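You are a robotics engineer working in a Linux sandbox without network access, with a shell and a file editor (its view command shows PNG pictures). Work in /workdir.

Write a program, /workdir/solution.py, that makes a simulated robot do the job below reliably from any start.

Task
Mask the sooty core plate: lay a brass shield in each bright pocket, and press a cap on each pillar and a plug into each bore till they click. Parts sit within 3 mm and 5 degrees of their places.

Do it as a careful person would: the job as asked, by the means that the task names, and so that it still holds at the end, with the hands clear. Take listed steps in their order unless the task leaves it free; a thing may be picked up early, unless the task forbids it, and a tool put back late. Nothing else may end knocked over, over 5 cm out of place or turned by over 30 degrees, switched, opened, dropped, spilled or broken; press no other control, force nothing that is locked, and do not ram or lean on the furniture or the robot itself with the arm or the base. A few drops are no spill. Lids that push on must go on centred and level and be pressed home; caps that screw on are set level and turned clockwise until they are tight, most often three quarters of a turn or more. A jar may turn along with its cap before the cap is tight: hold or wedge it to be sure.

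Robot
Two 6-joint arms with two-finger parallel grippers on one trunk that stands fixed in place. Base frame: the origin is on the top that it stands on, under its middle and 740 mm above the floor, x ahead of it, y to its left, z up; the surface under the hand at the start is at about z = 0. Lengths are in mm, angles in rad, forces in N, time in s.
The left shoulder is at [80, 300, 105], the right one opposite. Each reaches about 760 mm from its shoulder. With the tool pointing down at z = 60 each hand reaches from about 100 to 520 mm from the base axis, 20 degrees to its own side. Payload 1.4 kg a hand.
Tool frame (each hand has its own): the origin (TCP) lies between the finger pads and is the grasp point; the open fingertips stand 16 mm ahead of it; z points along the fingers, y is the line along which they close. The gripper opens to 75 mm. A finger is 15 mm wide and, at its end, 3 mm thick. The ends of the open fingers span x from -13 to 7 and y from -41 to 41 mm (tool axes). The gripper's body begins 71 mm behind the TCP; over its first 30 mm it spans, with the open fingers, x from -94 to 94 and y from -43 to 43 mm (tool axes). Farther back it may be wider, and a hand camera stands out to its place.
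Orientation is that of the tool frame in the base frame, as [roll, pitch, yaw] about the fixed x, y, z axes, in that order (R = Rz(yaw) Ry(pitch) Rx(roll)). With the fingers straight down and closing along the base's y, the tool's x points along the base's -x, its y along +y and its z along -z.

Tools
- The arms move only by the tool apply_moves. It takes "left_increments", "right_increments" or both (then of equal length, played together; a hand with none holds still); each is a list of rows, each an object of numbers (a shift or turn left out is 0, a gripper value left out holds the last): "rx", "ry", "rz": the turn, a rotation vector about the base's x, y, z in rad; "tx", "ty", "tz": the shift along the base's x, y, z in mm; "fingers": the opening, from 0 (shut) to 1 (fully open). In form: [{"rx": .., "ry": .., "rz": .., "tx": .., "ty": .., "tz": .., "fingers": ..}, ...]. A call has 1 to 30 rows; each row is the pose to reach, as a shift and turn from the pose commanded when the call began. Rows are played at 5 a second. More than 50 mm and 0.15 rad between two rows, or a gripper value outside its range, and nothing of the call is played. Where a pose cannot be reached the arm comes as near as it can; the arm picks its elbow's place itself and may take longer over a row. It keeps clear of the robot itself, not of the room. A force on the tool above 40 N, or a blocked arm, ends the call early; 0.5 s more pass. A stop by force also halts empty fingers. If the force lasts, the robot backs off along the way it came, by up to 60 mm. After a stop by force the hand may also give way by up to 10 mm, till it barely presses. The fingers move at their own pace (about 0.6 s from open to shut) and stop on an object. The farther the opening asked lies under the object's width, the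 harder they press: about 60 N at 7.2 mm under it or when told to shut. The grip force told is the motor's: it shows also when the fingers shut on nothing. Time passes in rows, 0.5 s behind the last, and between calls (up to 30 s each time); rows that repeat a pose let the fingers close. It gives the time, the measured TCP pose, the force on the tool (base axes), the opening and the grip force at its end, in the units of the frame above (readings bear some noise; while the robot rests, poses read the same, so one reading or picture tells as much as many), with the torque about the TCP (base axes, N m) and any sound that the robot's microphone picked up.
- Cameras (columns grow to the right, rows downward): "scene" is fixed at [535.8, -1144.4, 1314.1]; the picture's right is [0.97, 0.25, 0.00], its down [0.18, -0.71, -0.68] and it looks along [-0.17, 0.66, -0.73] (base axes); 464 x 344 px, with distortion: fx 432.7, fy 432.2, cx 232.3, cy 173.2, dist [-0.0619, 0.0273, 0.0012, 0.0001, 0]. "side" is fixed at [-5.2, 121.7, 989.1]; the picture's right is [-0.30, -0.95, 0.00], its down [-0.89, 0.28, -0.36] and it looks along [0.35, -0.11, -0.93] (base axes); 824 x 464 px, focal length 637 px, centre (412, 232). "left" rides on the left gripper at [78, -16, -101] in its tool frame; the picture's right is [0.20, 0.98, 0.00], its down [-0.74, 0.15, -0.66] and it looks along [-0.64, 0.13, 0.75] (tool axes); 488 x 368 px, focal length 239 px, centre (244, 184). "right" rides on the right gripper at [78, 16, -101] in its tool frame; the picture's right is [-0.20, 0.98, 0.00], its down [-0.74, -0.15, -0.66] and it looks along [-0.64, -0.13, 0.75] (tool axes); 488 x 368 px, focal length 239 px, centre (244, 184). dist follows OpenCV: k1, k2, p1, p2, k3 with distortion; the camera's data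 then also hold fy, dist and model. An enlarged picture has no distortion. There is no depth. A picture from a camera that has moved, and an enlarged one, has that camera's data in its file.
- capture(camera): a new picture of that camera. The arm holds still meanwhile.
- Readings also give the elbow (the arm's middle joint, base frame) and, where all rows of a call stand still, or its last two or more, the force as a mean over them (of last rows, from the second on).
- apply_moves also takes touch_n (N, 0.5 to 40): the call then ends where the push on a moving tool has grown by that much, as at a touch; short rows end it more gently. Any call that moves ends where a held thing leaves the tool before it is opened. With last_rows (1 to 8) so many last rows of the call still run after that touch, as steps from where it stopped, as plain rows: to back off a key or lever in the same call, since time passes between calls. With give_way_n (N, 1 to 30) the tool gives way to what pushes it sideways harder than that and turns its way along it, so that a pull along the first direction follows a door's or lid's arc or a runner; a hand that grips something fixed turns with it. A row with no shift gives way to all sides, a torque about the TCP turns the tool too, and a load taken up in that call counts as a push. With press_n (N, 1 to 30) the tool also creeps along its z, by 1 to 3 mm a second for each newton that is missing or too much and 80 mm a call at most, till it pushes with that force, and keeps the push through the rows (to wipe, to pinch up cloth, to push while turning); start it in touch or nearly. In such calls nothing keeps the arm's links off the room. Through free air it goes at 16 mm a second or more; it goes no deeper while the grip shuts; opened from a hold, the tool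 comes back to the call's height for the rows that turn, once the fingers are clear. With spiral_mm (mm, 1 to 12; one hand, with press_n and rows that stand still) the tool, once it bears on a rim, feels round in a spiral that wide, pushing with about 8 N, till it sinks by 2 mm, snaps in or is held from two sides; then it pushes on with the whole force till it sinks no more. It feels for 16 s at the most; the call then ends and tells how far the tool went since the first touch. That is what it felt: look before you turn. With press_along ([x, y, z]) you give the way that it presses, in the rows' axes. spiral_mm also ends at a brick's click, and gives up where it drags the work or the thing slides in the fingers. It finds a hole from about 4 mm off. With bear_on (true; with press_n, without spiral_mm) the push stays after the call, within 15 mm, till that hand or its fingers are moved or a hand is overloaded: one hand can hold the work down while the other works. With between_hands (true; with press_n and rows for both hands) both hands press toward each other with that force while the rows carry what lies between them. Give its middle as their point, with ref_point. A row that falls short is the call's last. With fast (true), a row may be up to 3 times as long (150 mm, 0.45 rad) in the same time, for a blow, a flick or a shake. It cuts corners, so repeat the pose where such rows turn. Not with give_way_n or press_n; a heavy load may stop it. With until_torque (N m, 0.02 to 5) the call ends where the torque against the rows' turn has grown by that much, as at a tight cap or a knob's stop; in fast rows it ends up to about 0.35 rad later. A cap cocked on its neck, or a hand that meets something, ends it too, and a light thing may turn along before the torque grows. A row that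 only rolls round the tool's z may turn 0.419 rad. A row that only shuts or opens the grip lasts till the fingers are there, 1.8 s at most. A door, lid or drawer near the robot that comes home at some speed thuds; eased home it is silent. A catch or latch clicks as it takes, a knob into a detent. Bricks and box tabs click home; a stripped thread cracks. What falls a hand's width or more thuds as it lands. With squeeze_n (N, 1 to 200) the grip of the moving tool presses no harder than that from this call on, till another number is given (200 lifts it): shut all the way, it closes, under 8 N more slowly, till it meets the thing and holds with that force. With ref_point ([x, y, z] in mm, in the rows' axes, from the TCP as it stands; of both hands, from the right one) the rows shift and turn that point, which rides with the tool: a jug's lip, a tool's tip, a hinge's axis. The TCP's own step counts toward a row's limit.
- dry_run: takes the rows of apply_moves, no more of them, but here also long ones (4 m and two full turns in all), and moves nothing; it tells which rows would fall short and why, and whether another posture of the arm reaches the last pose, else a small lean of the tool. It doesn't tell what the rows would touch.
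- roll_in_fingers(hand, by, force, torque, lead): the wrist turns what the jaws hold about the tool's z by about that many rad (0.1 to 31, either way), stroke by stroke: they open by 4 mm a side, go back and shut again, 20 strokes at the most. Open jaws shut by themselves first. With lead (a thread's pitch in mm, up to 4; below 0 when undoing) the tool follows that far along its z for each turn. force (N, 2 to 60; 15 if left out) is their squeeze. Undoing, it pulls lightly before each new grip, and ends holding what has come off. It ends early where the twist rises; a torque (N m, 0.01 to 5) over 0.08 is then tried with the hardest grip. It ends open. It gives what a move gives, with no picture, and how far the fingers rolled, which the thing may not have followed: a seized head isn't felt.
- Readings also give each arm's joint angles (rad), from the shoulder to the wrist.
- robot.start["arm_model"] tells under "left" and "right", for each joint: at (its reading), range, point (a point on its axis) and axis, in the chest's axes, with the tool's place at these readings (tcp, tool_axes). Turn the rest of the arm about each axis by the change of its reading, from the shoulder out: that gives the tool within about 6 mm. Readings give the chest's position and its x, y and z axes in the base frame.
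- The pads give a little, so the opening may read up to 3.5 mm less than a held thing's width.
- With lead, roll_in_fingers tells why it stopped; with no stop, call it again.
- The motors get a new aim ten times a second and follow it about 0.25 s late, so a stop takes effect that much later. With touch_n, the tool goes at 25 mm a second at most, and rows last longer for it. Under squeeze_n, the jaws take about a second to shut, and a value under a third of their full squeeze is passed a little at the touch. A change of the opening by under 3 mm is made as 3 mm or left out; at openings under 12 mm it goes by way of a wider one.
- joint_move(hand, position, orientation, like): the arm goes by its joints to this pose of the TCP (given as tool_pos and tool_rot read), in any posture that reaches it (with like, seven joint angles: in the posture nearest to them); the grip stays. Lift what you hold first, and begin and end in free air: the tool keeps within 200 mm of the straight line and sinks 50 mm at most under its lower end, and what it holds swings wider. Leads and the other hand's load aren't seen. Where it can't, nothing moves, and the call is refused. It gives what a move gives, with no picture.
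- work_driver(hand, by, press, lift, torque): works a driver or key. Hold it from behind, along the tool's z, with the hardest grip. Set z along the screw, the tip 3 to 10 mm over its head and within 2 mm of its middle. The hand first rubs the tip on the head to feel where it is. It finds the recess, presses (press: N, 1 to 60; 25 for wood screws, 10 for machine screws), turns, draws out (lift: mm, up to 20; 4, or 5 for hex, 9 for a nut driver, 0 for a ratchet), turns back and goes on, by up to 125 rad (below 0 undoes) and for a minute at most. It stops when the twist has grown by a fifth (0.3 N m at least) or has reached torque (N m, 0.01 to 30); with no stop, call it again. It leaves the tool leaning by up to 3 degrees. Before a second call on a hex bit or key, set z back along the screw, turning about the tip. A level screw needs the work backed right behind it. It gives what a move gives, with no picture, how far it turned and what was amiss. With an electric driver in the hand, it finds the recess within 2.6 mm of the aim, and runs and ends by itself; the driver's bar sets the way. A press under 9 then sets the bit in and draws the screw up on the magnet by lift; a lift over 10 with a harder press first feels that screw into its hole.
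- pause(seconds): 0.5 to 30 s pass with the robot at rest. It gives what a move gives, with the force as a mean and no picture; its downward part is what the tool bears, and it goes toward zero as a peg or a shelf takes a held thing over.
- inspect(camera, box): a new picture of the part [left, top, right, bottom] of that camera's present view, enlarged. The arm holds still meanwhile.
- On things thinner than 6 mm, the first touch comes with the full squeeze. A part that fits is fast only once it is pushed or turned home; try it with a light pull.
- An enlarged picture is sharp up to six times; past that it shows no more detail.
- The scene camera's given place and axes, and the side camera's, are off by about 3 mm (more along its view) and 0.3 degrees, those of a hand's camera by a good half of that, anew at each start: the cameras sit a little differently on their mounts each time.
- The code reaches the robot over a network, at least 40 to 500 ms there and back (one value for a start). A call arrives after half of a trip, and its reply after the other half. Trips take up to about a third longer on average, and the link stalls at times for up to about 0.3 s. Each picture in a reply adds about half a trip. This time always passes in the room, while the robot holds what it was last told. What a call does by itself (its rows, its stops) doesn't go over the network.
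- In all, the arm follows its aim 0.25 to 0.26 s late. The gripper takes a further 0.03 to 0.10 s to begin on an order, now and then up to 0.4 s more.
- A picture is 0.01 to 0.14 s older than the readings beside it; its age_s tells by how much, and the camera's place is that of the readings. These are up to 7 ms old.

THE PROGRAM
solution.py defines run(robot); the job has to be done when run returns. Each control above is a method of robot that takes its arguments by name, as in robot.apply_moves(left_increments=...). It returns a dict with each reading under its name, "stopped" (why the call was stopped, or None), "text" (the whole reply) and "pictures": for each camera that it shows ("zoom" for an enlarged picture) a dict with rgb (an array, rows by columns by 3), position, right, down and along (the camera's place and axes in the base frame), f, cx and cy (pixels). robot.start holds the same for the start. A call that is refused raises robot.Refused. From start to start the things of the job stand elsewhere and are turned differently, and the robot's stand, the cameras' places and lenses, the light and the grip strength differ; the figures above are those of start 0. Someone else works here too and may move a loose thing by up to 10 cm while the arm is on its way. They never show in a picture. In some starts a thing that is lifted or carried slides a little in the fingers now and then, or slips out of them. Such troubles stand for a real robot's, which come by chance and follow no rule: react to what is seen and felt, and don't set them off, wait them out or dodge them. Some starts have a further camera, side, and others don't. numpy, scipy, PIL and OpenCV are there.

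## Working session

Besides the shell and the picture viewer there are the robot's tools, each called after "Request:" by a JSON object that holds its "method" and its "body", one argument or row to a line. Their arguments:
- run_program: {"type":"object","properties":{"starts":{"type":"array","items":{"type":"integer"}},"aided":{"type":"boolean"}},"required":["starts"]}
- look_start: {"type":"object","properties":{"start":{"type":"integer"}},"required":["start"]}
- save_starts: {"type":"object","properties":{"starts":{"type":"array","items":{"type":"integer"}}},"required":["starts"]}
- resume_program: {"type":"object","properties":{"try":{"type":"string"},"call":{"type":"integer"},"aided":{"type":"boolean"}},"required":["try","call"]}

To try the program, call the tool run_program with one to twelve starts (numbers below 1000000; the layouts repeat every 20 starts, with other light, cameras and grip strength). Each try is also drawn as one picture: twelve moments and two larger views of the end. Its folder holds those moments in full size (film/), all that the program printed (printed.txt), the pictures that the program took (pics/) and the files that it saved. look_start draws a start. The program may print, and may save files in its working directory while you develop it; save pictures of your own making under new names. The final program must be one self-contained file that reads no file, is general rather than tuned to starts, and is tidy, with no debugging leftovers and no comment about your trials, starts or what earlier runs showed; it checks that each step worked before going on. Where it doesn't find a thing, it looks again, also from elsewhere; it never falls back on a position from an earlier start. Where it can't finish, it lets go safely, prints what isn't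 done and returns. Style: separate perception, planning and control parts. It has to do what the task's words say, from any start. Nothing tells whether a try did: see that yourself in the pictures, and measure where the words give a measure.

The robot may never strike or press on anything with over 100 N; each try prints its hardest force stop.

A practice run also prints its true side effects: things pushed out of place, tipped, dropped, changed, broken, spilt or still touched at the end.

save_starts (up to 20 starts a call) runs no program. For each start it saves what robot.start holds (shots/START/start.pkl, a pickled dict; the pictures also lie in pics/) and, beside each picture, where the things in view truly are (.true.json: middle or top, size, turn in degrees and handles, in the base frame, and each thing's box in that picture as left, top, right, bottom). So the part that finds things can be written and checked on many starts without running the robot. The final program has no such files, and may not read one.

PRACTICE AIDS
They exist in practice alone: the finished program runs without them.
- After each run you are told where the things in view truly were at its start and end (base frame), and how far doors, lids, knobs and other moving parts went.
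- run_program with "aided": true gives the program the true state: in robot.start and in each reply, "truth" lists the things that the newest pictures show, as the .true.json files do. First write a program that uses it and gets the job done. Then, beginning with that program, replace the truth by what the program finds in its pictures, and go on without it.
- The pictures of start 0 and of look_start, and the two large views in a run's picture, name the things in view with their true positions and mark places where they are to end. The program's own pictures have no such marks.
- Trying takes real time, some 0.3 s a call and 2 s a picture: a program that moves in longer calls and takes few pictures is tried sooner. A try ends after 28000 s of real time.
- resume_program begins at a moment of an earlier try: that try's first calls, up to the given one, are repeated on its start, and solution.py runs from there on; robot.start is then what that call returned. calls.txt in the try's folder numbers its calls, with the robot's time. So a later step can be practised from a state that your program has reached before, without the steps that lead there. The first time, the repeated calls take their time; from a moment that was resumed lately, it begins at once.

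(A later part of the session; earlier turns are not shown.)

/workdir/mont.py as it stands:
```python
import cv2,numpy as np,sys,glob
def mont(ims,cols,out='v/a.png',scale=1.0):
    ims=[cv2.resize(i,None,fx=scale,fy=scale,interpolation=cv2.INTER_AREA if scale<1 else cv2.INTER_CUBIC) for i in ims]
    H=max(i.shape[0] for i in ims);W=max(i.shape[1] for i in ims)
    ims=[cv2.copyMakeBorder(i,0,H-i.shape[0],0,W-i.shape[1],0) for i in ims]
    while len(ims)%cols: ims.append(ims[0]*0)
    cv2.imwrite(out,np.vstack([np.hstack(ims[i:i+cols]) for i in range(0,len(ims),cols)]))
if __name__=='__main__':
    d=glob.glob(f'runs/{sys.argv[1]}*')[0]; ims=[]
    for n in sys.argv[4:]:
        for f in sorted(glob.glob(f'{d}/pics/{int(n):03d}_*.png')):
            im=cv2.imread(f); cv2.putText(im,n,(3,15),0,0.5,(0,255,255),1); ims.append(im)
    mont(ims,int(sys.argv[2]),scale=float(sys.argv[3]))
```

```bash
cd /workdir && cat src/80_work.py src/85_skills.py
```

```text
# ----------------------------------------------------------------------------
# Control: moving about and looking
# ----------------------------------------------------------------------------


def trace(*words):
    pass


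class Workplace:
    """Both arms with what they know of the board."""

    def __init__(self, robot):
        self.link = Link(robot)
        self.arms = [Arm(self.link, hand) for hand in SIDE]
        self.scene, self.coverage = Scene(), Coverage()
        self.working, self.last_views = None, {}
        self.chance = np.random.default_rng(0)

    def space(self, arm, apart_from=None):
        return Space(arm.hand, arm.calibration.base, self.scene.others(apart_from))

    def travel(self, arm, q, gap=None):
        """Take an arm to a posture, with the other one out of its way."""
        if self.working not in (None, arm):
            self.rest(self.working)
        self.working, arm.correction, arm.leads = arm, np.eye(4), np.ones((2, 6))
        spheres = hand_spheres(arm.hand, max(arm.gap, gap or 0.0), arm.load)
        path = plan_path(arm.calibration, self.space(arm), spheres, arm.q, q)
        arm.follow(path, gap, 0.9 if arm.load is None else 0.6, hold=1)
        trace("travel", arm.hand, 1e3 * (arm.q - q))

    def rest(self, arm):
        self.travel(arm, RESTING_JOINTS)
        self.working = None

    def in_hand(self, arm, camera):
        """The solids that ride with a hand whose camera is there."""
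        tool = camera @ inverse(arm.calibration.seat)
        held = [] if arm.load is None else replace(arm.load, place=tool @ arm.load.place).solids
        return hand_solids(tool, arm.gap), held

    def look(self, arm, focus=None, size=120.0):
        """Take a picture and place its camera by the fixture, with an enlargement round the focus."""
        calibration, q = arm.calibration, arm.q
        guess, doubt = calibration.expected_camera(q, arm.play)
        pictures = [arm.capture()]
        if focus is not None:
            half = size * pictures[0].f / np.linalg.norm(focus - guess[:3, 3])
            pictures.append(arm.enlarge(pictures[0], pictures[0].project(guess, focus), half))
        parts = self.scene.solids()
        for reach in (30,) if len(calibration.sightings) < 3 else (6, 16):
            fit = fit_camera(pictures, guess, 4 * doubt, lambda camera: sum(self.in_hand(arm, camera), parts),
                             self.scene.filled(), reach=reach)
            if fit.share > 0.55 and fit.matched > 50:
                calibration.learn(q, arm.play, fit)
                guess = fit.camera
                break
        trace("look", arm.hand, fit.share, fit.matched, difference(fit.camera @ inverse(calibration.seat), calibration.tool(q, arm.play))[:3])
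        arm.correction = guess @ inverse(calibration.tool(q, arm.play) @ calibration.seat)
        return View(pictures[0], guess, sum(self.in_hand(arm, guess), []))

    def close_up(self, arm, view, point, radius, screens):
        half = (radius + 8.0) * view.scale_at(point)
        return View(arm.enlarge(view.picture, view.project(point), half), view.camera, screens)

    def observe(self, arm, view):
        """Bring the scene up to date with a view."""
        scene = self.scene
        scene.drop_vanished(view)
        self.coverage.note(view)
        self.last_views[arm] = view
        for colour in dict.fromkeys(kind.colour for kind in KINDS):
            for pixel in colour_patches(view, colour, scene.solids() + self.in_hand(arm, view.camera)[1])[:4]:
                kinds = [kind for kind in scene.missing() if kind.colour == colour]
                if kinds and view.in_the_open(pixel):
                    part = self.identify(arm, view, kinds, view.point_at(pixel, BOARD_TOP + 13.0))
                    if part is not None:
                        scene.note(part)

    def identify(self, arm, view, kinds, spot):
        """The part of one of these kinds that an enlargement shows at a spot, or None."""
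        guess = Part(kinds[0], resting(kinds[0], np.eye(3), spot))
        screens = view.screens + self.scene.screens_before(guess, view.eye)
        near = self.close_up(arm, view, spot, 1.4 * max(kind.radius for kind in kinds), screens)
        mask = self.scene.mask_for(guess, near)
        part = recognise(kinds, near, mask, near.project(spot))
        trace("identify", part.kind.name, part.middle, np.degrees(part.tilt), part.end_known)
        return settled(part, near, mask) if convincing(part, near, mask) else None

    def find_fixture(self, arm):
        """Look down from well above till the board and the plate are found."""
        side, calibration = SIDE[arm.hand], arm.calibration
        if self.working not in (None, arm):
            self.rest(self.working)
        self.working = arm
        for target, heading, lean in (((320, 60), -0.6, 0.35), ((320, 0), -1.2, 0.35), ((400, 100), -0.2, 0.45),
                                      ((230, 0), -0.9, 0.2), ((350, -80), -0.9, 0.55), ((300, 150), -0.4, 0.25)):
            axes = tool_axes(side * heading, lean)
            origin = np.array([target[0], side * target[1], 0.0]) - axes @ (calibration.seat[:3, 3] + 400.0 * sight_line(arm.hand))
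            q = np.clip(joints_for(arm.hand, pose(axes, origin)), JOINT_LOW + 0.05, JOINT_HIGH - 0.05)
            arm.follow([raised(arm.hand, arm.q, 30.0), q], 0.0, hold=1)
            wide = arm.capture()
            wide.cast = arm.cast = board_hue(wide)
            pictures = [wide, arm.enlarge(wide, wide.size * (0.5, 0.3), wide.size[1] / 3.5)]
            fit, sureness = first_camera_fit(pictures, arm.read_pose, arm.gap)
            trace("fixture", arm.hand, fit.share, fit.matched, sureness)
            if fit.share > 0.6 and sureness > 40:
                offset = fit.camera @ inverse(wide.told_pose)
                axes = rot(2, np.arctan2(offset[1, 0], offset[0, 0]))
                calibration.told_base = pose(axes, (fit.camera[:3, 3] - axes @ wide.told_pose[:3, 3]) * (1.0, 1.0, 0.0))
                calibration.learn(arm.q, arm.play, fit)
                self.observe(arm, View(wide, fit.camera, self.in_hand(arm, fit.camera)[0]))
                return
        raise Trouble(f"the {arm.hand} camera did not find the plate")

    def calibrate(self, arm):
        """Look at the plate from postures as unlike as can be."""
        calibration = arm.calibration
        own_side = np.sign(carry(calibration.base, shoulder(arm.hand)[None])[0, 1])
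        for turn_number in range(6):
            if len(calibration.sightings) >= 4:
                break
            target = np.array([0.0, 60.0 * own_side, PLATE_TOP])
            q, cameras = viewpoints(calibration, self.space(arm), [target], (340.0, 300.0) if turn_number < 2 else (260.0, 300.0))
            tried = np.array([sighting.q for sighting in calibration.sightings] + [arm.q])
            novelty = np.linalg.norm((q[:, None] - tried) * (1.0, 1.0, 1.0, 1.0, 1.5, 0.6), axis=2).min(1)
            steep = unit(cameras[:, :3, 3] - target)[:, 2] > 0.68
            self.travel(arm, q[np.argmax(np.minimum(novelty, 0.8) + steep - 0.1 * abs(q - arm.q).max(1))], 0.0)
            self.observe(arm, self.look(arm, target))

    def look_round(self):
        """Take one look at where missing parts are most likely to be."""
        coverage, choices = self.coverage, []
        for arm in self.arms:
            q, cameras = viewpoints(arm.calibration, self.space(arm), coverage.best_spots(3), (300.0,))
            for posture, camera in list(zip(q, cameras))[::2]:
                worth = coverage.worth[coverage.shown(self.last_views[arm], camera)].sum()
                choices.append((worth / (1.0 + 0.15 * (arm is not self.working) + 0.1 * abs(posture - arm.q).max()), arm, posture))
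        if not choices:
            coverage.worth *= coverage.usual
            return
        _, arm, q = max(choices, key=lambda choice: choice[0])
        self.travel(arm, q, 0.0)
        self.observe(arm, self.look(arm))

    def go_and_view(self, target, merit, part=None):
        """Take a camera to the best viewpoint near a target; `merit` rates directions from the target."""
        choices = []
        for arm in self.arms:
            q, cameras = viewpoints(arm.calibration, self.space(arm), [target], (190.0, 250.0, 320.0))
            if len(q):
                sight = cameras[:, :3, 3] - target
                scores = (merit(unit(sight)) + 2.0 * in_plain_sight(self.space(arm, part), cameras[:, :3, 3], target)
                          - np.linalg.norm(sight, axis=1) / 500.0 - 0.1 * abs(q - arm.q).max(1)
                          - 0.3 * (arm is not self.working) + 0.15 * self.chance.random(len(q)))
                choices.append((scores.max(), arm, q[np.argmax(scores)]))
        if not choices:
            raise Trouble("no camera gets near enough")
        _, arm, q = max(choices, key=lambda choice: choice[0])
        self.travel(arm, q, 0.0)
        return arm, self.look(arm)

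    def find_again(self, arm, view, part):
        """Fit a known part anew.  If it is not there any more, the scene is brought up to date and None given."""
        screens = view.screens + self.scene.screens_before(part, view.eye)
        near = self.close_up(arm, view, part.middle, part.kind.radius + 4.0, screens)
        mask, seat = self.scene.mask_for(part, near), seat_near(part)
        found = fit_part(part, near, doubt_of(4.0, 0.15), 4.0)
        if seat is not None:
            found = max(found, fit_on_seat(part.kind, seat, near, mask),
                        key=lambda fit: fit.share + overlap(fit, near, mask) + 0.08 * (fit is not found))
        trace("again", part.kind.name, found.middle - part.middle, np.degrees(found.tilt))
        self.scene.forget(part)
        if convincing(found, near, mask):
            found = settled(with_ends_checked(found, near, mask), near, mask)
            trace("  settled", found.place[:3, 3], np.degrees(found.tilt), found.share)
            self.scene.note(found)
            return found
        self.coverage.lost_near(part.middle)
        self.observe(arm, view)
        return None

    def look_closely(self, part):
        """Look at a part from a side chosen by chance."""
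        side = unit(np.append(self.chance.normal(size=2), 2.0))
        self.find_again(*self.go_and_view(part.middle, lambda sight: 3.0 * sight @ side, part), part)

    def tell_ends_apart(self, part):
        """Look along a cap to see at which end its mouth is."""
        arm, view = self.go_and_view(part.middle, lambda sight: 3.0 * np.minimum(abs(sight @ part.place[:3, 2]), 0.7), part)
        found = self.find_again(arm, view, part)
        if found is not None and not found.end_known:
            raise Trouble(f"the mouth of the {part.kind.name} does not show")
# ----------------------------------------------------------------------------
# Control: picking, putting and pressing
# ----------------------------------------------------------------------------

SQUEEZE, FIRM_SQUEEZE = 30.0, 55.0
PRESS_FORCES = (9.0, 15.0, 21.0, 26.0, 31.0, 35.0)


def centred_in_fingers(place, kind, grip):
    """A part's place in the tool frame once the closing fingers have squared it up."""
    axis, endwise = place[:3, 2], grip.width == kind.height
    axes = turned_onto(place[:3, :3], axis * ((0.0, 1.0, 0.0) if endwise else (1.0, 0.0, 1.0)))
    point = kind.middle if endwise else kind.grip
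    return pose(axes, carry(place, point[None])[0] * (1.0, 0.0, 1.0) - axes @ point)


def is_down(part, margin):
    seat = seat_near(part)
    return seat is not None and part.place[2, 3] - seat[2] < margin and part.tilt < 0.1


class Handling(Workplace):
    """The workplace with the skills that handle parts."""

    def __init__(self, robot):
        super().__init__(robot)
        self.taken_from, self.attempt, self.secured = None, None, set()

    def is_home(self, part):
        """Whether a part was heard or felt to go home, and is seen to be there."""
        return is_down(part, 2.6) and tuple(seat_near(part)) in self.secured

    def arm_of(self, hand):
        return self.arms[list(SIDE).index(hand)]

    def hover(self, arm, tool, height, gap=None):
        arm.correction = np.eye(4)
        self.travel(arm, arm.readings_for(shifted(tool, height * UP)), gap)

    def rise(self, arm, height):
        arm.glide(shifted(arm.tool, height * UP), pace=0.4)

    def see_load(self, arm, view, ground=None):
        """Measure how the load sits in the fingers; give the height of the ground if it still stands there."""
        tool = view.camera @ inverse(arm.calibration.seat)
        guess = replace(arm.load, place=tool @ arm.load.place)
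        screens = hand_solids(tool, arm.gap) + self.scene.screens_before(guess, view.eye)
        near = self.close_up(arm, view, guess.middle, guess.kind.radius + 2.0, screens)
        if len(part_edges(guess, near)) < 30:
            trace("load hidden")
            return
        mask = self.scene.mask_for(guess, near)
        if ground is None:
            found = fit_held(guess, near, mask, tool)
        else:
            found = fit_level(replace(guess, place=pose(squared_axes(guess, 0.2), (*guess.place[:2, 3], ground))), near)
        trace("load", (found.middle - guess.middle) @ tool[:3, :3], np.degrees(turn_vector(found.place[:3, :3] @ guess.place[:3, :3].T)) @ tool[:3, :3], "gap", arm.gap)
        if not convincing(found, near, mask):
            raise Trouble(f"the {guess.kind.name} does not show in the fingers as it should")
        arm.load = replace(found, place=inverse(tool) @ found.place)

    def pick(self, transfer):
        arm, part, kind = self.arm_of(transfer.hand), transfer.part, transfer.part.kind
        self.attempt = (arm.hand, transfer.pick)
        self.hover(arm, transfer.pick, HOVER, transfer.grip.gap)
        found = self.find_again(arm, self.look(arm), part)
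        if found is None:
            raise Trouble(f"the {kind.name} is not where it was")
        planned = transfer.pick @ inverse(transfer.hold)
        axes = turned_onto(planned[:3, :3], levelled(found)[:3, 2])
        if kind.oblong:
            axes = min(spins_of(kind, levelled(found))[:, :3, :3], key=lambda spun: abs(spun - axes).sum())
        place = pose(axes, found.grip - axes @ kind.grip)
        grasp = clear_of_ground(kind, place) @ transfer.hold
        change = difference(grasp, transfer.pick)
        if np.linalg.norm(change[:3]) > 8.0 or np.linalg.norm(change[3:]) > 0.2:
            raise Trouble(f"the {kind.name} lies otherwise than was thought")
        arm.glide(shifted(grasp, 12.0 * UP))
        arm.home_in(shifted(grasp, 12.0 * UP), PINCH, (2.0, 2.0, 5.0), (0.04, 0.04, 0.04), tries=4)
        arm.glide(shifted(grasp, 1.0 * UP))
        ok = arm.home_in(grasp, PINCH, (1.3, 1.3, 1.3), tries=8)
        trace("at grasp", ok, difference(grasp, arm.tool))
        if np.linalg.norm(difference(grasp, arm.tool)[:3]) > 4.0:
            raise Trouble(f"the fingers did not get down beside the {kind.name}")
        self.scene.forget(found)
        self.coverage.lost_near(found.middle)
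        arm.set_fingers(0.0, squeeze_n=SQUEEZE)
        trace("shut", arm.gap, arm.read("finger_force"))
        if not -4.0 < arm.gap - transfer.grip.width < 2.5:
            arm.set_fingers(transfer.grip.gap)
            raise Trouble(f"the fingers did not get hold of the {kind.name}")
        arm.load = replace(found, place=centred_in_fingers(inverse(arm.tool) @ place, kind, transfer.grip))
        self.taken_from = arm.tool
        if seat_near(found) is not None:
            self.secured.discard(tuple(seat_near(found)))
        if not kind.clicks and on_level_ground(found):
            self.see_load(arm, self.look(arm), found.place[2, 3])
        self.rise(arm, HOVER)
        self.see_load(arm, self.look(arm))

    def pose_to_put(self, arm, transfer, position):
        """The tool pose nearest to the planned one that suits the load as it really sits.

        `position` gives the load's place for its axes.
        """
        kind, planned = arm.load.kind, transfer.put @ inverse(transfer.hold)
        choices, space = [], self.space(arm)
        for mending in (1.0, 0.5, 0.0):
            axes = transfer.put[:3, :3] @ arm.load.place[:3, :3]
            wanted = planned[:3, :3] if kind.oblong else turned_onto(axes, planned[:3, 2])
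            wrong = turn_vector(wanted @ axes.T)
            for swing in (0.0,) if kind.oblong else (0.0, 0.13, -0.13, 0.26, -0.26):
                tool = position(rot(2, swing) @ turn(mending * wrong) @ axes) @ inverse(arm.load.place)
                cost = pose_costs(arm.calibration, space, tool[None], transfer.grip.gap, 20.0)[0]
                left = (1.0 - mending) * np.linalg.norm(wrong)
                choices.append((cost + abs(swing) + (left / 0.05) ** 2 if left < 0.12 else np.inf, tool))
        cost, tool = min(choices, key=lambda choice: choice[0])
        if not np.isfinite(cost):
            raise Trouble(f"the {kind.name} sits too far askew in the fingers")
        return tool

    def let_go(self, arm, gap):
        """Open the fingers, draw back and note where the part has come to rest."""
        arm.relax()
        part, arm.load = arm.held, None
        arm.set_fingers(gap)
        if seat_near(part) is None:
            axes = part.place[:3, :3]
            axes = turned_onto(axes, UP if part.tilt < 0.6 else unit(axes[:, 2] * (1.0, 1.0, 0.01)))
            foot_down = part.place[:3, 3] if part.tilt < 0.6 else part.middle
            part = replace(part, place=resting(part.kind, axes, foot_down))
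        self.scene.note(part)
        self.rise(arm, HOVER)
        return self.find_again(arm, self.look(arm), part)

    def put_down(self, arm, transfer):
        spot = carry(transfer.put @ inverse(transfer.hold), arm.load.kind.middle[None])[0]

        def position(axes):
            return clear_of_ground(arm.load.kind, resting(arm.load.kind, axes, spot))

        self.hover(arm, self.pose_to_put(arm, transfer, position), HOVER)
        self.see_load(arm, self.look(arm))
        tool = self.pose_to_put(arm, transfer, position)
        tool = resting(arm.load.kind, (tool @ arm.load.place)[:3, :3], spot) @ inverse(arm.load.place)
        arm.glide(shifted(tool, 3.0 * UP))
        arm.home_in(shifted(tool, 3.0 * UP), PINCH, (4.0, 4.0, 2.0), tries=4)
        arm.glide(shifted(tool, -1.5 * UP), pace=0.1)
        trace("down", difference(tool, arm.tool))
        self.let_go(arm, transfer.grip.gap)

    def put_back(self, arm):
        """Put the load back where it was taken."""
        self.rise(arm, 30.0)
        self.hover(arm, self.taken_from, HOVER)
        arm.glide(self.taken_from)
        self.let_go(arm, arm.gap + 2 * SIDE_ROOM)

    def put_on_seat(self, arm, transfer):
        """Bring the load over its seat by sight, feel it in and let it go there."""
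        kind, seat = arm.load.kind, transfer.seat
        aside = 0.8 if kind.clicks else 0.45
        swing = (0.025, 0.025, 0.008 if kind.oblong else 0.06)

        def over(aim, height):
            tool = self.pose_to_put(arm, transfer, lambda axes: pose(axes, aim + kind.release * UP))
            return shifted(tool, (height - kind.release) * UP)

        def foot():
            return arm.held.place[:3, 3]

        def measure():
            view = self.look(arm, seat + (kind.entry + 10.0) * UP, 70.0)
            self.see_load(arm, view)
            trace("over seat", foot() - seat, np.degrees(arm.held.tilt))
            return view

        def line_up(aim):
            arm.glide(over(aim, kind.entry + 3.0))
            for _ in range(2):
                arm.home_in(over(aim, kind.entry + 3.0), arm.load.place[:3, 3], (aside, aside, 2.0), swing, tries=7)
                measure()
                if np.linalg.norm((foot() - aim)[:2]) < 2.0 * aside:
                    break

        def sinks(aim):
            for _ in range(10):
                arm.home_in(over(aim, kind.entry - 3.5), arm.load.place[:3, 3], (aside, aside, 1.2), swing, tries=1)
                if foot()[2] < seat[2] + kind.entry - 2.2:
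                    trace("entered", foot() - seat, np.degrees(arm.held.tilt), np.array(arm.read("force")))
                    arm.glide(over(aim, kind.release - 2.0))
                    trace("sunk", foot() - seat, np.degrees(arm.held.tilt), np.array(arm.read("force")))
                    if kind.clicks and foot()[2] > seat[2] + kind.release + 2.0:
                        self.push_home(arm, arm.load.place[:3, 3], kind, seat, (7.0,))
                    return foot()[2] < seat[2] + (kind.entry + kind.release) / 2
            trace("blocked", foot() - seat, np.degrees(arm.held.tilt), np.array(arm.read("force")))
            return False

        self.hover(arm, over(seat, kind.entry), SEAT_HOVER)
        along_sight = unit((seat - measure().eye) * (1.0, 1.0, 0.0))
        for bias in (0.0, 2.0, -2.0, 0.0, 4.0, -4.0):
            aim = seat + bias * aside * along_sight
            line_up(aim)
            if sinks(aim):
                if not kind.clicks:
                    self.secured.add(tuple(seat))
                self.let_go(arm, transfer.grip.gap)
                return
            arm.relax()
            arm.leads[:] = 1.0
            arm.glide(over(aim, kind.entry + 8.0))
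        raise Trouble(f"the {kind.name} does not go onto its seat")

    def transfer(self, transfer):
        arm = self.arm_of(transfer.hand)
        self.pick(transfer)
        self.attempt = (arm.hand, transfer.put)
        if transfer.seat is None:
            self.put_down(arm, transfer)
        else:
            self.put_on_seat(arm, transfer)

    def push_home(self, arm, point, kind, seat, forces):
        """Push down, harder and harder, till the part clicks or the hand strays.  True if all forces were tried."""
        clicks, tried = self.link.clicks, 0
        for force in forces:
            try:
                arm.push(point, -force * UP)
            except Trouble:
                break
            tried += 1
            stray = carry(arm.tool, point[None])[0] - seat
            trace("press", force, stray, np.array(arm.read("force")))
            if self.link.clicks > clicks or np.linalg.norm(stray[:2]) > kind.grip_radius - 2.0:
                break
        arm.relax()
        if self.link.clicks > clicks:
            self.secured.add(tuple(seat))
        return tried == len(forces)

    def press(self, press):
        """Press home a part that stands on its seat, held by its head or under the shut fingertips."""
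        arm, kind, axes = self.arm_of(press.hand), press.part.kind, press.tool[:3, :3]
        self.attempt = (arm.hand, press.tool)
        self.hover(arm, pose(axes, press.part.top - axes @ press.point), 28.0 if press.gap else 20.0, press.gap)
        part = self.find_again(arm, self.look(arm, press.part.top, 70.0), press.part)
        if part is None or seat_near(part) is None:
            raise Trouble(f"the {kind.name} is not on its seat")
        seat, tool = seat_near(part), pose(axes, part.top - axes @ press.point)
        above = 12.0 if press.gap else 4.0
        arm.glide(shifted(tool, (above + 1.0) * UP))
        arm.home_in(shifted(tool, above * UP), press.point, (1.0, 1.0, 2.0), tries=8)
        if press.gap:
            arm.glide(shifted(tool, 0.5 * UP))
            arm.home_in(tool, press.point, (1.0, 1.0, 1.0), tries=8)
            arm.set_fingers(0.0, squeeze_n=FIRM_SQUEEZE)
            trace("held", carry(arm.tool, press.point[None])[0] - part.top, arm.gap, arm.read("finger_force"))
        else:
            arm.glide(shifted(tool, -2.0 * UP))
        hardest = self.push_home(arm, press.point, kind, seat, PRESS_FORCES)
        if press.gap:
            arm.set_fingers(press.gap)
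        self.rise(arm, 30.0)
        found = self.find_again(arm, self.look(arm, part.top, 70.0), part)
        trace("pressed", None if found is None else found.place[:3, 3] - seat)
        if found is not None and hardest and found.share > 0.6 and is_down(found, 0.7 if kind.mouth else 1.5):
            self.secured.add(tuple(seat))
        if found is None or not self.is_home(found):
            raise Trouble(f"the {kind.name} has not gone home")
```

```bash
cd /workdir && cat src/90_job.py; cat layouts.txt | head -40; cat ok.py
```

```text
# ----------------------------------------------------------------------------
# The job
# ----------------------------------------------------------------------------

STAGES = (KINDS[:2], KINDS[2:4], KINDS[4:])
MOST_SETBACKS = 10
MOST_STEPS = 160


class Job(Handling):
    """Works through the shields, the caps and the plugs, one checked step at a time."""

    def __init__(self, robot):
        super().__init__(robot)
        self.failures, self.setbacks = Failures(), dict.fromkeys(KINDS, 0)
        self.kind, self.checked = None, False

    @property
    def calibrations(self):
        return [arm.calibration for arm in self.arms]

    def left_to_do(self, kind):
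        return len(kind.seats) - sum(part.home for part in self.scene.of_kind(kind))

    def search(self, kinds):
        for _ in range(10):
            if not any(kind in kinds for kind in self.scene.missing()):
                return
            trace("search")
            self.look_round()

    def advance(self, kind):
        """Take one step with a part of this kind."""
        self.search([kind])
        parts = [part for part in self.scene.of_kind(kind) if not part.home]
        if not parts:
            self.coverage = Coverage()
            raise Trouble(f"a {kind.name} is nowhere to be seen")
        for part in parts:
            if self.is_home(part):
                part.home = True
                return
            if not part.end_known:
                self.tell_ends_apart(part)
                return
            if kind.clicks and seat_near(part) is not None:
                # What has not slid down its seat cants under fingertips, so it is held; some tries go the other way.
                gripped = is_down(part, 4.0) == (self.setbacks[kind] % 3 == 2)
                press = plan_press(self.calibrations, self.scene, part, self.failures, gripped)
                press = press or plan_press(self.calibrations, self.scene, part, self.failures, not gripped)
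                if press is not None:
                    trace("PRESS", kind.name, press.hand, press.cost, press.gap, np.degrees(np.arcsin(-press.tool[2, 0])))
                    self.press(press)
                    return
        taken = [seat_near(part) for part in self.scene.of_kind(kind) if part.home]
        seats = [seat for seat in kind.seats if not any(seat is other for other in taken)]
        transfer = plan_transfer(self.calibrations, self.scene, parts, seats, self.failures)
        if transfer is None:
            self.look_closely(parts[self.setbacks[kind] % len(parts)])
            raise Trouble(f"no hand gets at the {kind.name}")
        trace("TRANSFER", kind.name, transfer.hand, transfer.cost, "from", transfer.part.middle, np.degrees(transfer.part.tilt), "lean", np.degrees(np.arcsin(-transfer.pick[2, 0])), np.degrees(np.arcsin(-transfer.put[2, 0])), "to", transfer.seat, transfer.put[:3, 3], "endwise" * bool(transfer.grip.cost))
        self.transfer(transfer)

    def next_kind(self):
        """The kind to work on: of the earliest stage, and of that the one with the fewest setbacks."""
        for kinds in STAGES:
            kinds = [kind for kind in kinds if self.left_to_do(kind) and self.setbacks[kind] < MOST_SETBACKS]
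            if kinds:
                return min(kinds, key=lambda kind: self.setbacks[kind] // 3)
        return None

    def check_all(self):
        """Look over the plate; a part that is gone from its seat is to be done anew."""
        _, view = self.go_and_view(PLATE_TOP * UP, lambda sight: 4.0 * sight[:, 2])
        self.scene.drop_vanished(view)

    def step(self):
        """Take the next step of the job.  False if there is none to take."""
        for arm in self.arms:
            if arm not in self.last_views:
                self.find_fixture(arm)
                self.calibrate(arm)
                if arm is self.arms[-1]:
                    self.search(KINDS)
        self.kind = self.next_kind()
        if self.kind is not None:
            self.checked, undone = False, self.left_to_do(self.kind)
            self.advance(self.kind)
            if self.left_to_do(self.kind) < undone:
                self.setbacks[self.kind] = 0
        elif self.checked:
            return False
        else:
            self.checked = True
            self.check_all()
        return True

    def recover(self):
        """After a step that failed: empty the hand, get clear and look again."""
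        arm = self.working
        if arm not in self.last_views:
            return
        arm.relax()
        if arm.load is not None and arm.gap < arm.load.kind.grip_radius:
            self.coverage.lost_near(arm.held.middle)
            arm.load = None
        if arm.load is not None:
            self.put_back(arm)
        else:
            if arm.gap > 5.0 and arm.read("finger_force") > 5.0:
                arm.set_fingers(arm.gap + 2 * SIDE_ROOM)
            self.rise(arm, 30.0)
        self.observe(arm, self.look(arm))

    def withdraw(self):
        """Leave the hand that worked last empty and clear of the board."""
        for _ in range(3):
            try:
                if self.working in self.last_views:
                    if self.working.load is not None:
                        self.recover()
                    self.rest(self.working)
                return
            except Trouble as trouble:
                trace("TROUBLE", trouble)

    def do(self):
        in_a_row = 0
        for _ in range(MOST_STEPS):
            self.attempt = None
            try:
                if in_a_row:
                    self.recover()
                if not self.step():
                    break
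                in_a_row = 0
            except Trouble as trouble:
                trace("TROUBLE", trouble)
                in_a_row += 1
                if self.attempt is not None:
                    self.failures.note(*self.attempt)
                if self.kind is not None:
                    self.setbacks[self.kind] += 1
                if in_a_row > (3 if self.kind is None else 3 * MOST_SETBACKS):
                    break
        self.withdraw()


def run(robot):
    job = Job(robot)
    job.do()
    undone = [f"{job.left_to_do(kind)} x {kind.name}" for kind in KINDS if job.left_to_do(kind)]
    print("Not done: " + ", ".join(undone) if undone else "All ten parts are seated.")
== 0 {'scene': ((344, 464), 432.7, [535.8, -1144.4, 1314.1], True), 'right': ((368, 488), 238.9, [322.8, -282.2, 222.7], False), 'left': ((368, 488), 238.9, [321.3, 280.1, 218.1], False), 'side': ((464, 824), 637.4, [-5.2, 121.7, 989.1], False)} [397.2, 294.4, 116.2] [399.4, -295.7, 120.9]
    blue kit board [372.0, -20.0, 11.0] [660.0, 260.0, 22.0] -90.0 0 [0.0, 22.0]
    blue t-shirt [343.0, -521.0, 46.0] None None None None
    large bore plug [281.0, -165.0, 27.0] [27.0, 27.0, 29.0] -93.0 0 [12.0, 41.0]
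    large bore plug [286.0, 137.0, 27.0] [27.0, 27.0, 29.0] -38.0 0 [12.0, 41.0]
    oblong shield [420.0, -321.0, 25.0] [32.0, 50.0, 25.0] 122.0 0 [12.0, 37.0]
    pillar cap [397.0, 282.0, 24.0] [24.0, 24.0, 33.0] 2.0 90 [12.0, 36.0]
    pillar cap [433.0, 209.0, 24.0] [24.0, 24.0, 33.0] -169.0 90 [12.0, 36.0]
    pillar cap [496.0, 55.0, 24.0] [24.0, 24.0, 33.0] -74.0 90 [12.0, 36.0]
    round shield [277.0, 240.0, 25.0] [40.0, 40.0, 25.0] -65.0 0 [12.0, 37.0]
    small bore plug [332.0, -162.0, 22.0] [20.0, 20.0, 29.0] 89.0 90 [12.0, 32.0]
    small bore plug [361.0, -303.0, 22.0] [20.0, 20.0, 29.0] 136.0 90 [12.0, 32.0]
    sooty core plate [372.0, -20.0, 39.0] [210.0, 140.0, 54.0] -90.0 0 [12.0, 66.0]
    wide pillar cap [352.0, 123.0, 29.0] [30.0, 30.0, 33.0] -102.0 0 [12.0, 45.0]
== 1 {'scene': ((344, 464), 432.7, [625.3, -1153.5, 1223.5], True), 'right': ((368, 488), 238.9, [321.1, -279.6, 226.7], False), 'left': ((368, 488), 238.9, [321.9, 278.4, 220.2], False), 'side': ((464, 824), 471.8, [359.7, 30.6, 1029.3], False)} [398.8, 293.9, 118.8] [395.4, -295.2, 123.9]
    blue kit board [372.0, -20.0, 11.0] [660.0, 260.0, 22.0] -90.0 0 [0.0, 22.0]
    blue t-shirt [343.0, -521.0, 46.0] None None None None
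    large bore plug [361.0, 288.0, 27.0] [27.0, 27.0, 29.0] -18.0 0 [12.0, 41.0]
    large bore plug [469.0, -260.0, 27.0] [27.0, 27.0, 29.0] -151.0 0 [12.0, 41.0]
    oblong shield [256.0, -218.0, 25.0] [32.0, 50.0, 25.0] -175.0 0 [12.0, 37.0]
    pillar cap [278.0, 175.0, 24.0] [24.0, 24.0, 33.0] 99.0 90 [12.0, 36.0]
    pillar cap [427.0, 223.0, 24.0] [24.0, 24.0, 33.0] -63.0 90 [12.0, 36.0]
    pillar cap [520.0, -106.0, 17.0] [24.0, 24.0, 33.0] -2.0 114 [-1.0, 35.0]
    round shield [365.0, 201.0, 25.0] [40.0, 40.0, 25.0] -112.0 0 [12.0, 37.0]
    small bore plug [268.0, -93.0, 22.0] [20.0, 20.0, 29.0] -79.0 90 [12.0, 32.0]
    small bore plug [484.0, 44.0, 22.0] [20.0, 20.0, 29.0] 167.0 90 [12.0, 32.0]
    sooty core plate [372.0, -20.0, 39.0] [210.0, 140.0, 54.0] -90.0 0 [12.0, 66.0]
    wide pillar cap [495.0, -30.0, 29.0] [30.0, 30.0, 33.0] -112.0 0 [12.0, 45.0]
== 2 {'scene': ((344, 464), 432.7, [546.2, 836.5, 969.8], True), 'right': ((368, 488), 238.9, [321.8, -279.5, 225.5], False), 'left': ((368, 488), 238.9, [320.2, 280.5, 212.2], False), 'side': ((464, 824), 509.8, [244.0, -67.4, 1016.4], False)} [396.6, 294.6, 110.0] [399.5, -294.4, 125.1]
    blue kit board [372.0, -20.0, 11.0] [660.0, 260.0, 22.0] -90.0 0 [0.0, 22.0]
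    blue t-shirt [343.0, -521.0, 46.0] None None None None
    large bore plug [284.0, -162.0, 27.0] [27.0, 27.0, 29.0] -133.0 0 [12.0, 41.0]
    large bore plug [312.0, 250.0, 27.0] [27.0, 27.0, 29.0] -90.0 0 [12.0, 41.0]
    oblong shield [300.0, -244.0, 25.0] [32.0, 50.0, 25.0] 91.0 0 [12.0, 37.0]
    pillar cap [277.0, 208.0, 24.0] [24.0, 24.0, 33.0] -154.0 90 [12.0, 36.0]
    pillar cap [463.0, 266.0, 24.0] [24.0, 24.0, 33.0] 40.0 90 [12.0, 36.0]
    pillar cap [487.0, -121.0, 24.0] [24.0, 24.0, 33.0] 178.0 90 [12.0, 36.0]
    round shield [368.0, 266.0, 25.0] [40.0, 40.0, 25.0] 68.0 0 [12.0, 37.0]
    small bore plug [356.0, -196.0, 22.0] [20.0, 20.0, 29.0] -150.0 90 [12.0, 32.0]
    small bore plug [377.0, -280.0, 22.0] [20.0, 20.0, 29.0] 168.0 90 [12.0, 32.0]
"""Per try: clicks heard, troubles, and the last true state seen (aided runs)."""
import sys,glob,pickle,re
for run in sorted(glob.glob(f'runs/{sys.argv[1]}*')):
    T=open(run+'/trace.txt').read()
    print(run[5:],'snaps',T.count('heard: snap'),'transfers',T.count('TRANSFER'),'presses',T.count('PRESS'),'blocked',T.count('blocked'),'searches',T.count('search'),'nograsp',T.count('at grasp False'),'hidden',T.count('load hidden'))
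    for l in T.split('\n'):
        if 'TROUBLE' in l or 'Error' in l: print('    ',re.sub(r' +',' ',l.replace('TROUBLE ',''))[:110])
```

```bash
cd /workdir && grep -n "TRANSFER\|blocked\|TROUBLE\|PRESS\|settled\|entered\|sunk" runs/014_start11/trace.txt | cut -c1-230 | head -120
```

```text
36:[37 p26 t47] TRANSFER round shield left 2.49 from [-115.63   86.88   24.49] 0.01 lean -0.00 -0.00 to [  0. -28.  30.] [ -0.5  -28.87  58.  ] 
42:[43 p28 t65]   settled [-115.9    86.59   11.99] 0.01 0.72
60:[69 p38 t98] entered [0.18 0.08 2.81] 0.72 [-2.8  3.  -0.2]
61:[70 p38 t100] sunk [-0.06  0.2  -0.91] 0.40 [ 2.4 -3.2  1.4]
65:[75 p40 t104]   settled [  0.07 -28.04  30.  ] 0.00 0.97
66:[75 p40 t104] TRANSFER oblong shield right 2.33 from [ -89.43 -164.72   24.5 ] 0.00 lean 0.00 -0.00 to [ 0. 28. 30.] [ 0.26 27.03 58.  ] 
72:[79 p42 t118]   settled [ -89.26 -164.58   14.97] 8.86 0.73
87:[105 p50 t144] blocked [ 0.11 -0.14  7.16] 0.63 [-0.3 -1.   3.9]
92:[128 p53 t165] blocked [-0.54  0.44  5.94] 0.34 [-2.4 -3.   2.6]
97:[149 p56 t184] blocked [ 0.32 -0.69  5.71] 0.63 [-3.  -3.8  2.6]
102:[167 p59 t201] blocked [0.17 0.96 5.54] 0.48 [-1.9 -3.7  2.1]
107:[183 p62 t215] blocked [0.3  2.33 5.61] 0.43 [-2.6 -3.5  3.3]
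112:[203 p65 t233] blocked [ 0.49 -1.08  5.53] 0.96 [-2.6 -3.2  2.6]
113:[205 p65 t236] TROUBLE the oblong shield does not go onto its seat
118:[214 p67 t247]   settled [ -91.54 -163.85   15.18] 11.02 0.74
120:[215 p68 t247] TRANSFER oblong shield right 4.41 from [ -90.48 -165.99   27.45] 11.02 lean 6.02 -5.00 to None [  90.   -154.88   40.05] 
125:[218 p70 t251]   settled [ -91.87 -163.47   14.78] 9.53 0.71
139:[236 p76 t279]   settled [  89.39 -155.9    15.77] 9.40 0.78
140:[236 p76 t279] TRANSFER oblong shield right 4.42 from [  88.69 -153.98   28.1 ] 9.40 lean 4.39 -5.00 to None [ -44.97 -200.12   40.05] 
145:[239 p78 t283]   settled [  88.79 -155.52   15.19] 10.50 0.78
159:[257 p84 t309]   settled [ -45.25 -198.85   15.37] 10.41 0.83
160:[257 p84 t309] TRANSFER oblong shield right 4.46 from [ -44.82 -201.06   27.66] 10.41 lean 5.34 -5.00 to None [  90.   -154.88   40.05] 
165:[260 p86 t314]   settled [ -45.32 -199.32   14.94] 10.16 0.75
179:[277 p92 t339]   settled [  89.54 -158.23   15.69] 9.50 0.78
180:[277 p92 t339] TRANSFER oblong shield right 4.40 from [  88.93 -156.26   28.02] 9.50 lean 4.50 -5.00 to None [ -44.97 -200.12   40.05] 
185:[280 p94 t344]   settled [  88.94 -157.98   15.21] 10.43 0.77
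199:[298 p100 t371]   settled [ -45.7  -199.04   14.96] 10.04 0.76
200:[298 p100 t371] TRANSFER oblong shield right 4.41 from [ -45.58 -201.22   27.27] 10.04 lean 5.03 -5.00 to None [  90.   -154.88   40.05] 
205:[301 p102 t375]   settled [ -45.97 -198.98   14.9 ] 10.09 0.75
219:[319 p108 t402]   settled [  88.09 -157.43   15.57] 9.40 0.79
220:[319 p108 t402] TRANSFER oblong shield right 4.38 from [  87.49 -155.47   27.9 ] 9.40 lean 4.40 -5.00 to None [ -44.97 -200.12   40.05] 
225:[322 p110 t406]   settled [  87.54 -156.8    15.39] 10.55 0.77
239:[343 p116 t436]   settled [ -47.04 -199.03   15.23] 10.64 0.84
240:[343 p116 t436] TRANSFER oblong shield right 4.43 from [ -46.76 -201.32   27.52] 10.64 lean 5.62 -5.00 to None [  90.   -154.88   40.05] 
245:[346 p118 t440]   settled [ -47.05 -199.7    14.91] 10.06 0.76
259:[363 p124 t466]   settled [  88.3  -157.58   15.92] 9.15 0.78
260:[363 p124 t466] TRANSFER oblong shield right 4.45 from [  87.43 -155.79   28.26] 9.15 lean 4.09 -5.00 to None [ -44.94 -200.11   40.05] 
265:[366 p126 t471]   settled [  87.24 -157.18   15.47] 8.88 0.76
279:[384 p132 t498]   settled [ -46.13 -199.32   16.03] 9.27 0.81
280:[384 p132 t498] TRANSFER oblong shield right 4.44 from [ -47.01 -201.13   28.37] 9.27 lean 4.24 -5.00 to None [  90.   -154.88   40.05] 
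285:[387 p134 t504]   settled [ -45.99 -197.     12.  ] 0.00 0.95
302:[413 p142 t536]   settled [  90.32 -155.57   12.  ] 0.00 0.81
303:[413 p142 t536] TRANSFER oblong shield right 2.33 from [  90.32 -155.57   24.5 ] 0.00 lean -0.00 -0.00 to [ 0. 28. 30.] [-0.5  28.87 58.  ] 
308:[416 p144 t542]   settled [  90.61 -155.69   12.01] 0.00 0.76
326:[444 p154 t570] blocked [0.8  0.8  5.45] 1.06 [1.2 0.4 2.3]
331:[461 p157 t585] entered [-0.01 -1.61  2.04] 0.23 [-0.4  0.6  2.4]
332:[462 p157 t586] sunk [ 0.39 -1.5  -1.66] 0.29 [2.2 2.6 5.4]
336:[467 p159 t590]   settled [ 0.06 27.82 30.  ] 0.00 0.70
337:[467 p159 t590] TRANSFER wide cap left 6.27 from [156.7   35.76  14.97] 90.00 lean 20.00 20.00 to None [-91.01 153.25  36.05] 
343:[471 p161 t601]   settled [139.2   36.57  14.96] 90.00 0.83
357:[492 p167 t628]   settled [-82.99 170.81  26.99] 90.00 0.93
358:[492 p167 t628] TRANSFER wide cap right 3.01 from [-91.24 156.38  26.99] 90.00 lean 30.00 -60.00 to [ 48.  -80.   37.1] [ 50.11 -87.88  80.97] 
364:[496 p169 t643]   settled [-82.13 171.59  27.  ] 90.00 0.78
379:[515 p177 t668] entered [-0.06 -0.13 25.63] 0.48 [-1.1  0.3  0.5]
380:[516 p177 t670] sunk [ 0.53 -0.19 11.22] 0.25 [-0.9 -0.2  1.2]
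384:[521 p179 t674]   settled [ 47.93 -80.16  38.43] 0.03 0.80
385:[521 p179 t674] PRESS wide cap right 0.73 0.00 -0.00
390:[525 p182 t679]   settled [ 47.92 -80.    38.59] 0.27 0.79
398:[535 p185 t691]   settled [ 48.09 -80.    37.17] 0.27 0.80
404:[538 p187 t699]   settled [ 60.48 241.    24.  ] 90.00 0.79
409:[541 p189 t701]   settled [ 32.34 130.93  24.  ] 90.00 0.88
410:[541 p189 t701] TRANSFER cap left 3.48 from [ 31.41 147.53  24.  ] 90.00 lean 30.00 -60.00 to [-48.   80.   37.1] [-45.89  87.88  80.97] 
416:[545 p191 t714]   settled [ 32.47 129.58  24.  ] 90.00 0.81
431:[562 p199 t738] entered [ 0.07  1.01 26.44] 0.79 [-1.8 -1.2  0.8]
432:[563 p199 t740] sunk [-0.97 -0.76 14.94] 0.71 [-0.5 -0.3  0.5]
436:[568 p201 t744]   settled [-47.9   80.28  38.45] 0.40 0.85
437:[568 p201 t744] PRESS cap left 0.59 0.00 -0.00
442:[572 p204 t749]   settled [-47.91  80.12  38.54] 0.30 0.91
449:[585 p207 t762]   settled [-48.16  80.14  36.99] 0.17 0.89
451:[585 p207 t762] TRANSFER cap left 4.32 from [ 59.79 224.39  24.  ] 90.00 lean 30.00 -60.00 to [48.  80.  37.1] [50.11 87.88 80.97] 
456:[588 p209 t769]   settled [ 59.89 242.03  24.  ] 90.00 0.73
471:[607 p217 t792] entered [ 0.23  0.11 26.71] 0.31 [-0.6 -0.3  1.6]
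472:[608 p217 t793] sunk [-0.27  0.41 12.28] 0.29 [ 0.  -0.6  1.2]
476:[613 p219 t797]   settled [47.53 80.16 38.62] 0.19 0.89
477:[613 p219 t797] PRESS cap left 0.73 0.00 -5.00
482:[617 p222 t802]   settled [47.59 79.87 38.8 ] 0.21 0.91
488:[626 p225 t812]   settled [47.88 79.92 37.5 ] 0.11 0.93
490:[626 p225 t812] TRANSFER cap left 6.37 from [-43.08 299.61  24.  ] 90.00 lean 0.00 -0.00 to None [-93.69 148.61  34.5 ] 
495:[629 p227 t820]   settled [-46.24 282.43  23.98] 90.00 0.75
509:[646 p233 t846]   settled [-83.07 169.95  23.97] 90.00 0.89
510:[646 p233 t846] TRANSFER cap right 3.55 from [-91.42 155.57  23.97] 90.00 lean 35.00 -55.00 to [-48.  -80.   37.1] [-46.03 -87.36  81.65] 
516:[650 p235 t858]   settled [-82.1  170.59  23.98] 90.00 0.71
531:[672 p243 t886] entered [-0.07 -0.35 25.96] 0.54 [-2.   0.9  0.4]
532:[673 p243 t888] sunk [ 0.17 -0.35 13.46] 0.13 [0.5 0.9 1.7]
536:[678 p245 t892]   settled [-48.09 -80.18  38.24] 0.16 0.75
537:[678 p245 t892] PRESS cap right 0.59 0.00 -0.00
542:[682 p248 t897]   settled [-48.08 -79.91  38.6 ] 0.09 0.84
550:[692 p251 t909]   settled [-48.05 -79.93  37.33] 0.21 0.79
552:[692 p251 t909] TRANSFER large plug left 2.10 from [ 47.56 281.17  26.5 ] 0.00 lean -0.00 -0.00 to [ 0. 80. 22.] [-1. 80. 61.] 
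558:[696 p253 t922]   settled [ 46.93 280.85  12.  ] 0.00 0.66
577:[723 p264 t951] entered [-0.2   0.07 10.68] 2.51 [-0.8  0.   0.6]
578:[724 p264 t953] sunk [0.48 0.01 8.7 ] 0.69 [-2.5  1.6  2.4]
583:[731 p266 t959]   settled [-0.3  80.03 27.11] 1.00 0.57
584:[731 p266 t959] PRESS large plug left 0.49 39.00 -0.00
589:[735 p269 t962]   settled [-0.28 80.1  27.35] 0.64 0.63
598:[750 p272 t980]   settled [-0.26 80.11 21.37] 1.41 0.57
600:[750 p272 t980] TRANSFER large plug right 2.10 from [ 102.13 -230.35   26.5 ] 0.00 lean -0.00 -0.00 to [  0. -80.  22.] [ -1. -80.  61.] 
606:[754 p274 t990]   settled [ 101.19 -229.13   12.  ] 0.00 0.60
621:[772 p282 t1010] entered [ 0.    0.46 11.4 ] 0.17 [-4.  -2.3 -0.1]
622:[773 p282 t1011] sunk [-0.08  0.21  5.53] 0.23 [0.9 1.2 4.4]
626:[778 p284 t1015]   settled [ -0.2  -79.98  27.61] 1.10 0.62
627:[778 p284 t1015] PRESS large plug right 0.49 39.00 -0.00
632:[782 p287 t1018]   settled [ -0.25 -80.05  27.5 ] 1.13 0.61
640:[793 p290 t1030]   settled [ -0.22 -80.23  21.83] 1.15 0.56
642:[793 p290 t1030] TRANSFER small plug right 6.86 from [ -24.2  -265.9    22.49] 90.00 lean 0.00 -0.00 to None [ -50.3 -194.7   34.5] 
647:[796 p292 t1037]   settled [ -19.17 -251.79   22.49] 90.00 0.75
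661:[814 p298 t1068]   settled [ -35.64 -210.41   22.5 ] 90.00 0.71
662:[814 p298 t1068] TRANSFER small plug right 4.04 from [ -45.96 -200.22   22.5 ] 90.00 lean -35.00 55.00 to [50.  0. 22.] [41.23  0.   55.92] 
667:[817 p300 t1073]   settled [ -35.52 -210.32   22.5 ] 90.00 0.80
682:[837 p308 t1100] entered [ 0.19 -0.25 11.1 ] 0.88 [-0.3  0.6  0.8]
683:[838 p308 t1101] sunk [-0.06  0.37  8.61] 0.52 [-1.4  0.4  4.2]
688:[845 p310 t1109]   settled [50.26  0.26 27.93] 0.45 0.79
689:[845 p310 t1109] PRESS small plug right 0.48 32.00 -0.00
694:[850 p313 t1118]   settled [49.96  0.12 27.74] 0.18 0.75
702:[861 p316 t1132]   settled [49.91  0.01 22.03] 0.44 0.69
704:[861 p316 t1132] TRANSFER small plug left 7.13 from [-10.29 130.78  22.5 ] 90.00 lean -5.00 -5.00 to None [ 85.81 282.75  34.55] 
710:[866 p318 t1146]   settled [-24.27 126.17  22.49] 90.00 0.73
724:[888 p324 t1173]   settled [ 93.79 304.68  22.5 ] 90.00 0.74
725:[888 p324 t1173] TRANSFER small plug left 4.04 from [ 86.52 292.13  22.5 ] 90.00 lean -35.00 55.00 to [-50.   0.  22.] [-52.27   8.47  55.92] 
730:[891 p326 t1178]   settled [ 93.83 304.43  22.5 ] 90.00 0.78
```

```bash
cd /workdir && cat pv.py && cat dev.py && ls runs/014_start11/pics | head -5 && python pv.py 014_start11 42 67 76 134
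```

```text
import sys,glob,cv2,os
from mont import mont
from dev import pic_files
ims=[]
for a in sys.argv[1:]:
    if not a.isdigit(): F=pic_files(a); continue
    im=cv2.imread(F[int(a)]); im=cv2.resize(im,(488,368),interpolation=cv2.INTER_AREA); cv2.putText(im,a,(4,16),0,.6,(0,255,255),2); ims.append(im)
mont(ims,3)
import glob,pickle,time,sys
for _f in sorted(glob.glob('/workdir/src/[0-9]*.py')): exec(compile(open(_f).read(),_f,'exec'))
from mont import mont
np.set_printoptions(precision=3,suppress=True,linewidth=200)
def load(run): return pickle.load(open(glob.glob(f'/workdir/runs/{run}*')[0]+'/log.pkl','rb'))
def toolpose(r,h): return pose(Rotation.from_euler('xyz',r[h+'_tool_rot']).as_matrix(),r[h+'_tool_pos'])
def draw(pic,camera,edges,s=1,match=True,im=None):
    if im is None: im=cv2.resize(pic.rgb[...,::-1].astype(np.uint8),None,fx=s,fy=s,interpolation=cv2.INTER_CUBIC)
    e,n,m,c=match_edges(pic,camera,edges,3)
    for uv,mm,cc in zip(pic.project(camera,e.points),m,c):
        col=(0,255,0) if abs(mm)<1 and cc>.3 else (0,0,255)
        cv2.circle(im,tuple((((uv+.5)*s-.5)*16).round().astype(int).tolist()),10,col,-1,cv2.LINE_AA,4)
    return im
import os
def pic_files(run):
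    F=sorted(glob.glob(glob.glob(f'/workdir/runs/{run}')[0]+'/pics/*.png'),key=lambda f:int(os.path.basename(f).split('_')[0]))
    return [None]+[f for f in F if not os.path.basename(f).startswith('000_')]
def fits_of(run):
    F=pic_files(run); out=pickle.load(open(glob.glob(f'/workdir/runs/{run}')[0]+'/fits.pkl','rb'))
    for d in out: d['file']=F[d['pic']]
    return out
def view_of(d):
    c=d['camera']; p=Picture(dict(rgb=cv2.imread(d['file'])[...,::-1],f=d['f'],cx=d['centre'][0]+.5,cy=d['centre'][1]+.5,right=c[:3,0],down=c[:3,1],along=c[:3,2],position=c[:3,3]),d['cast'])
    return View(p,c,[Convex(a,b) for a,b in d['screens']])
KIND={k.name:k for k in KINDS}
000_left.json
000_left.png
000_right.json
000_right.png
000_scene.json
```

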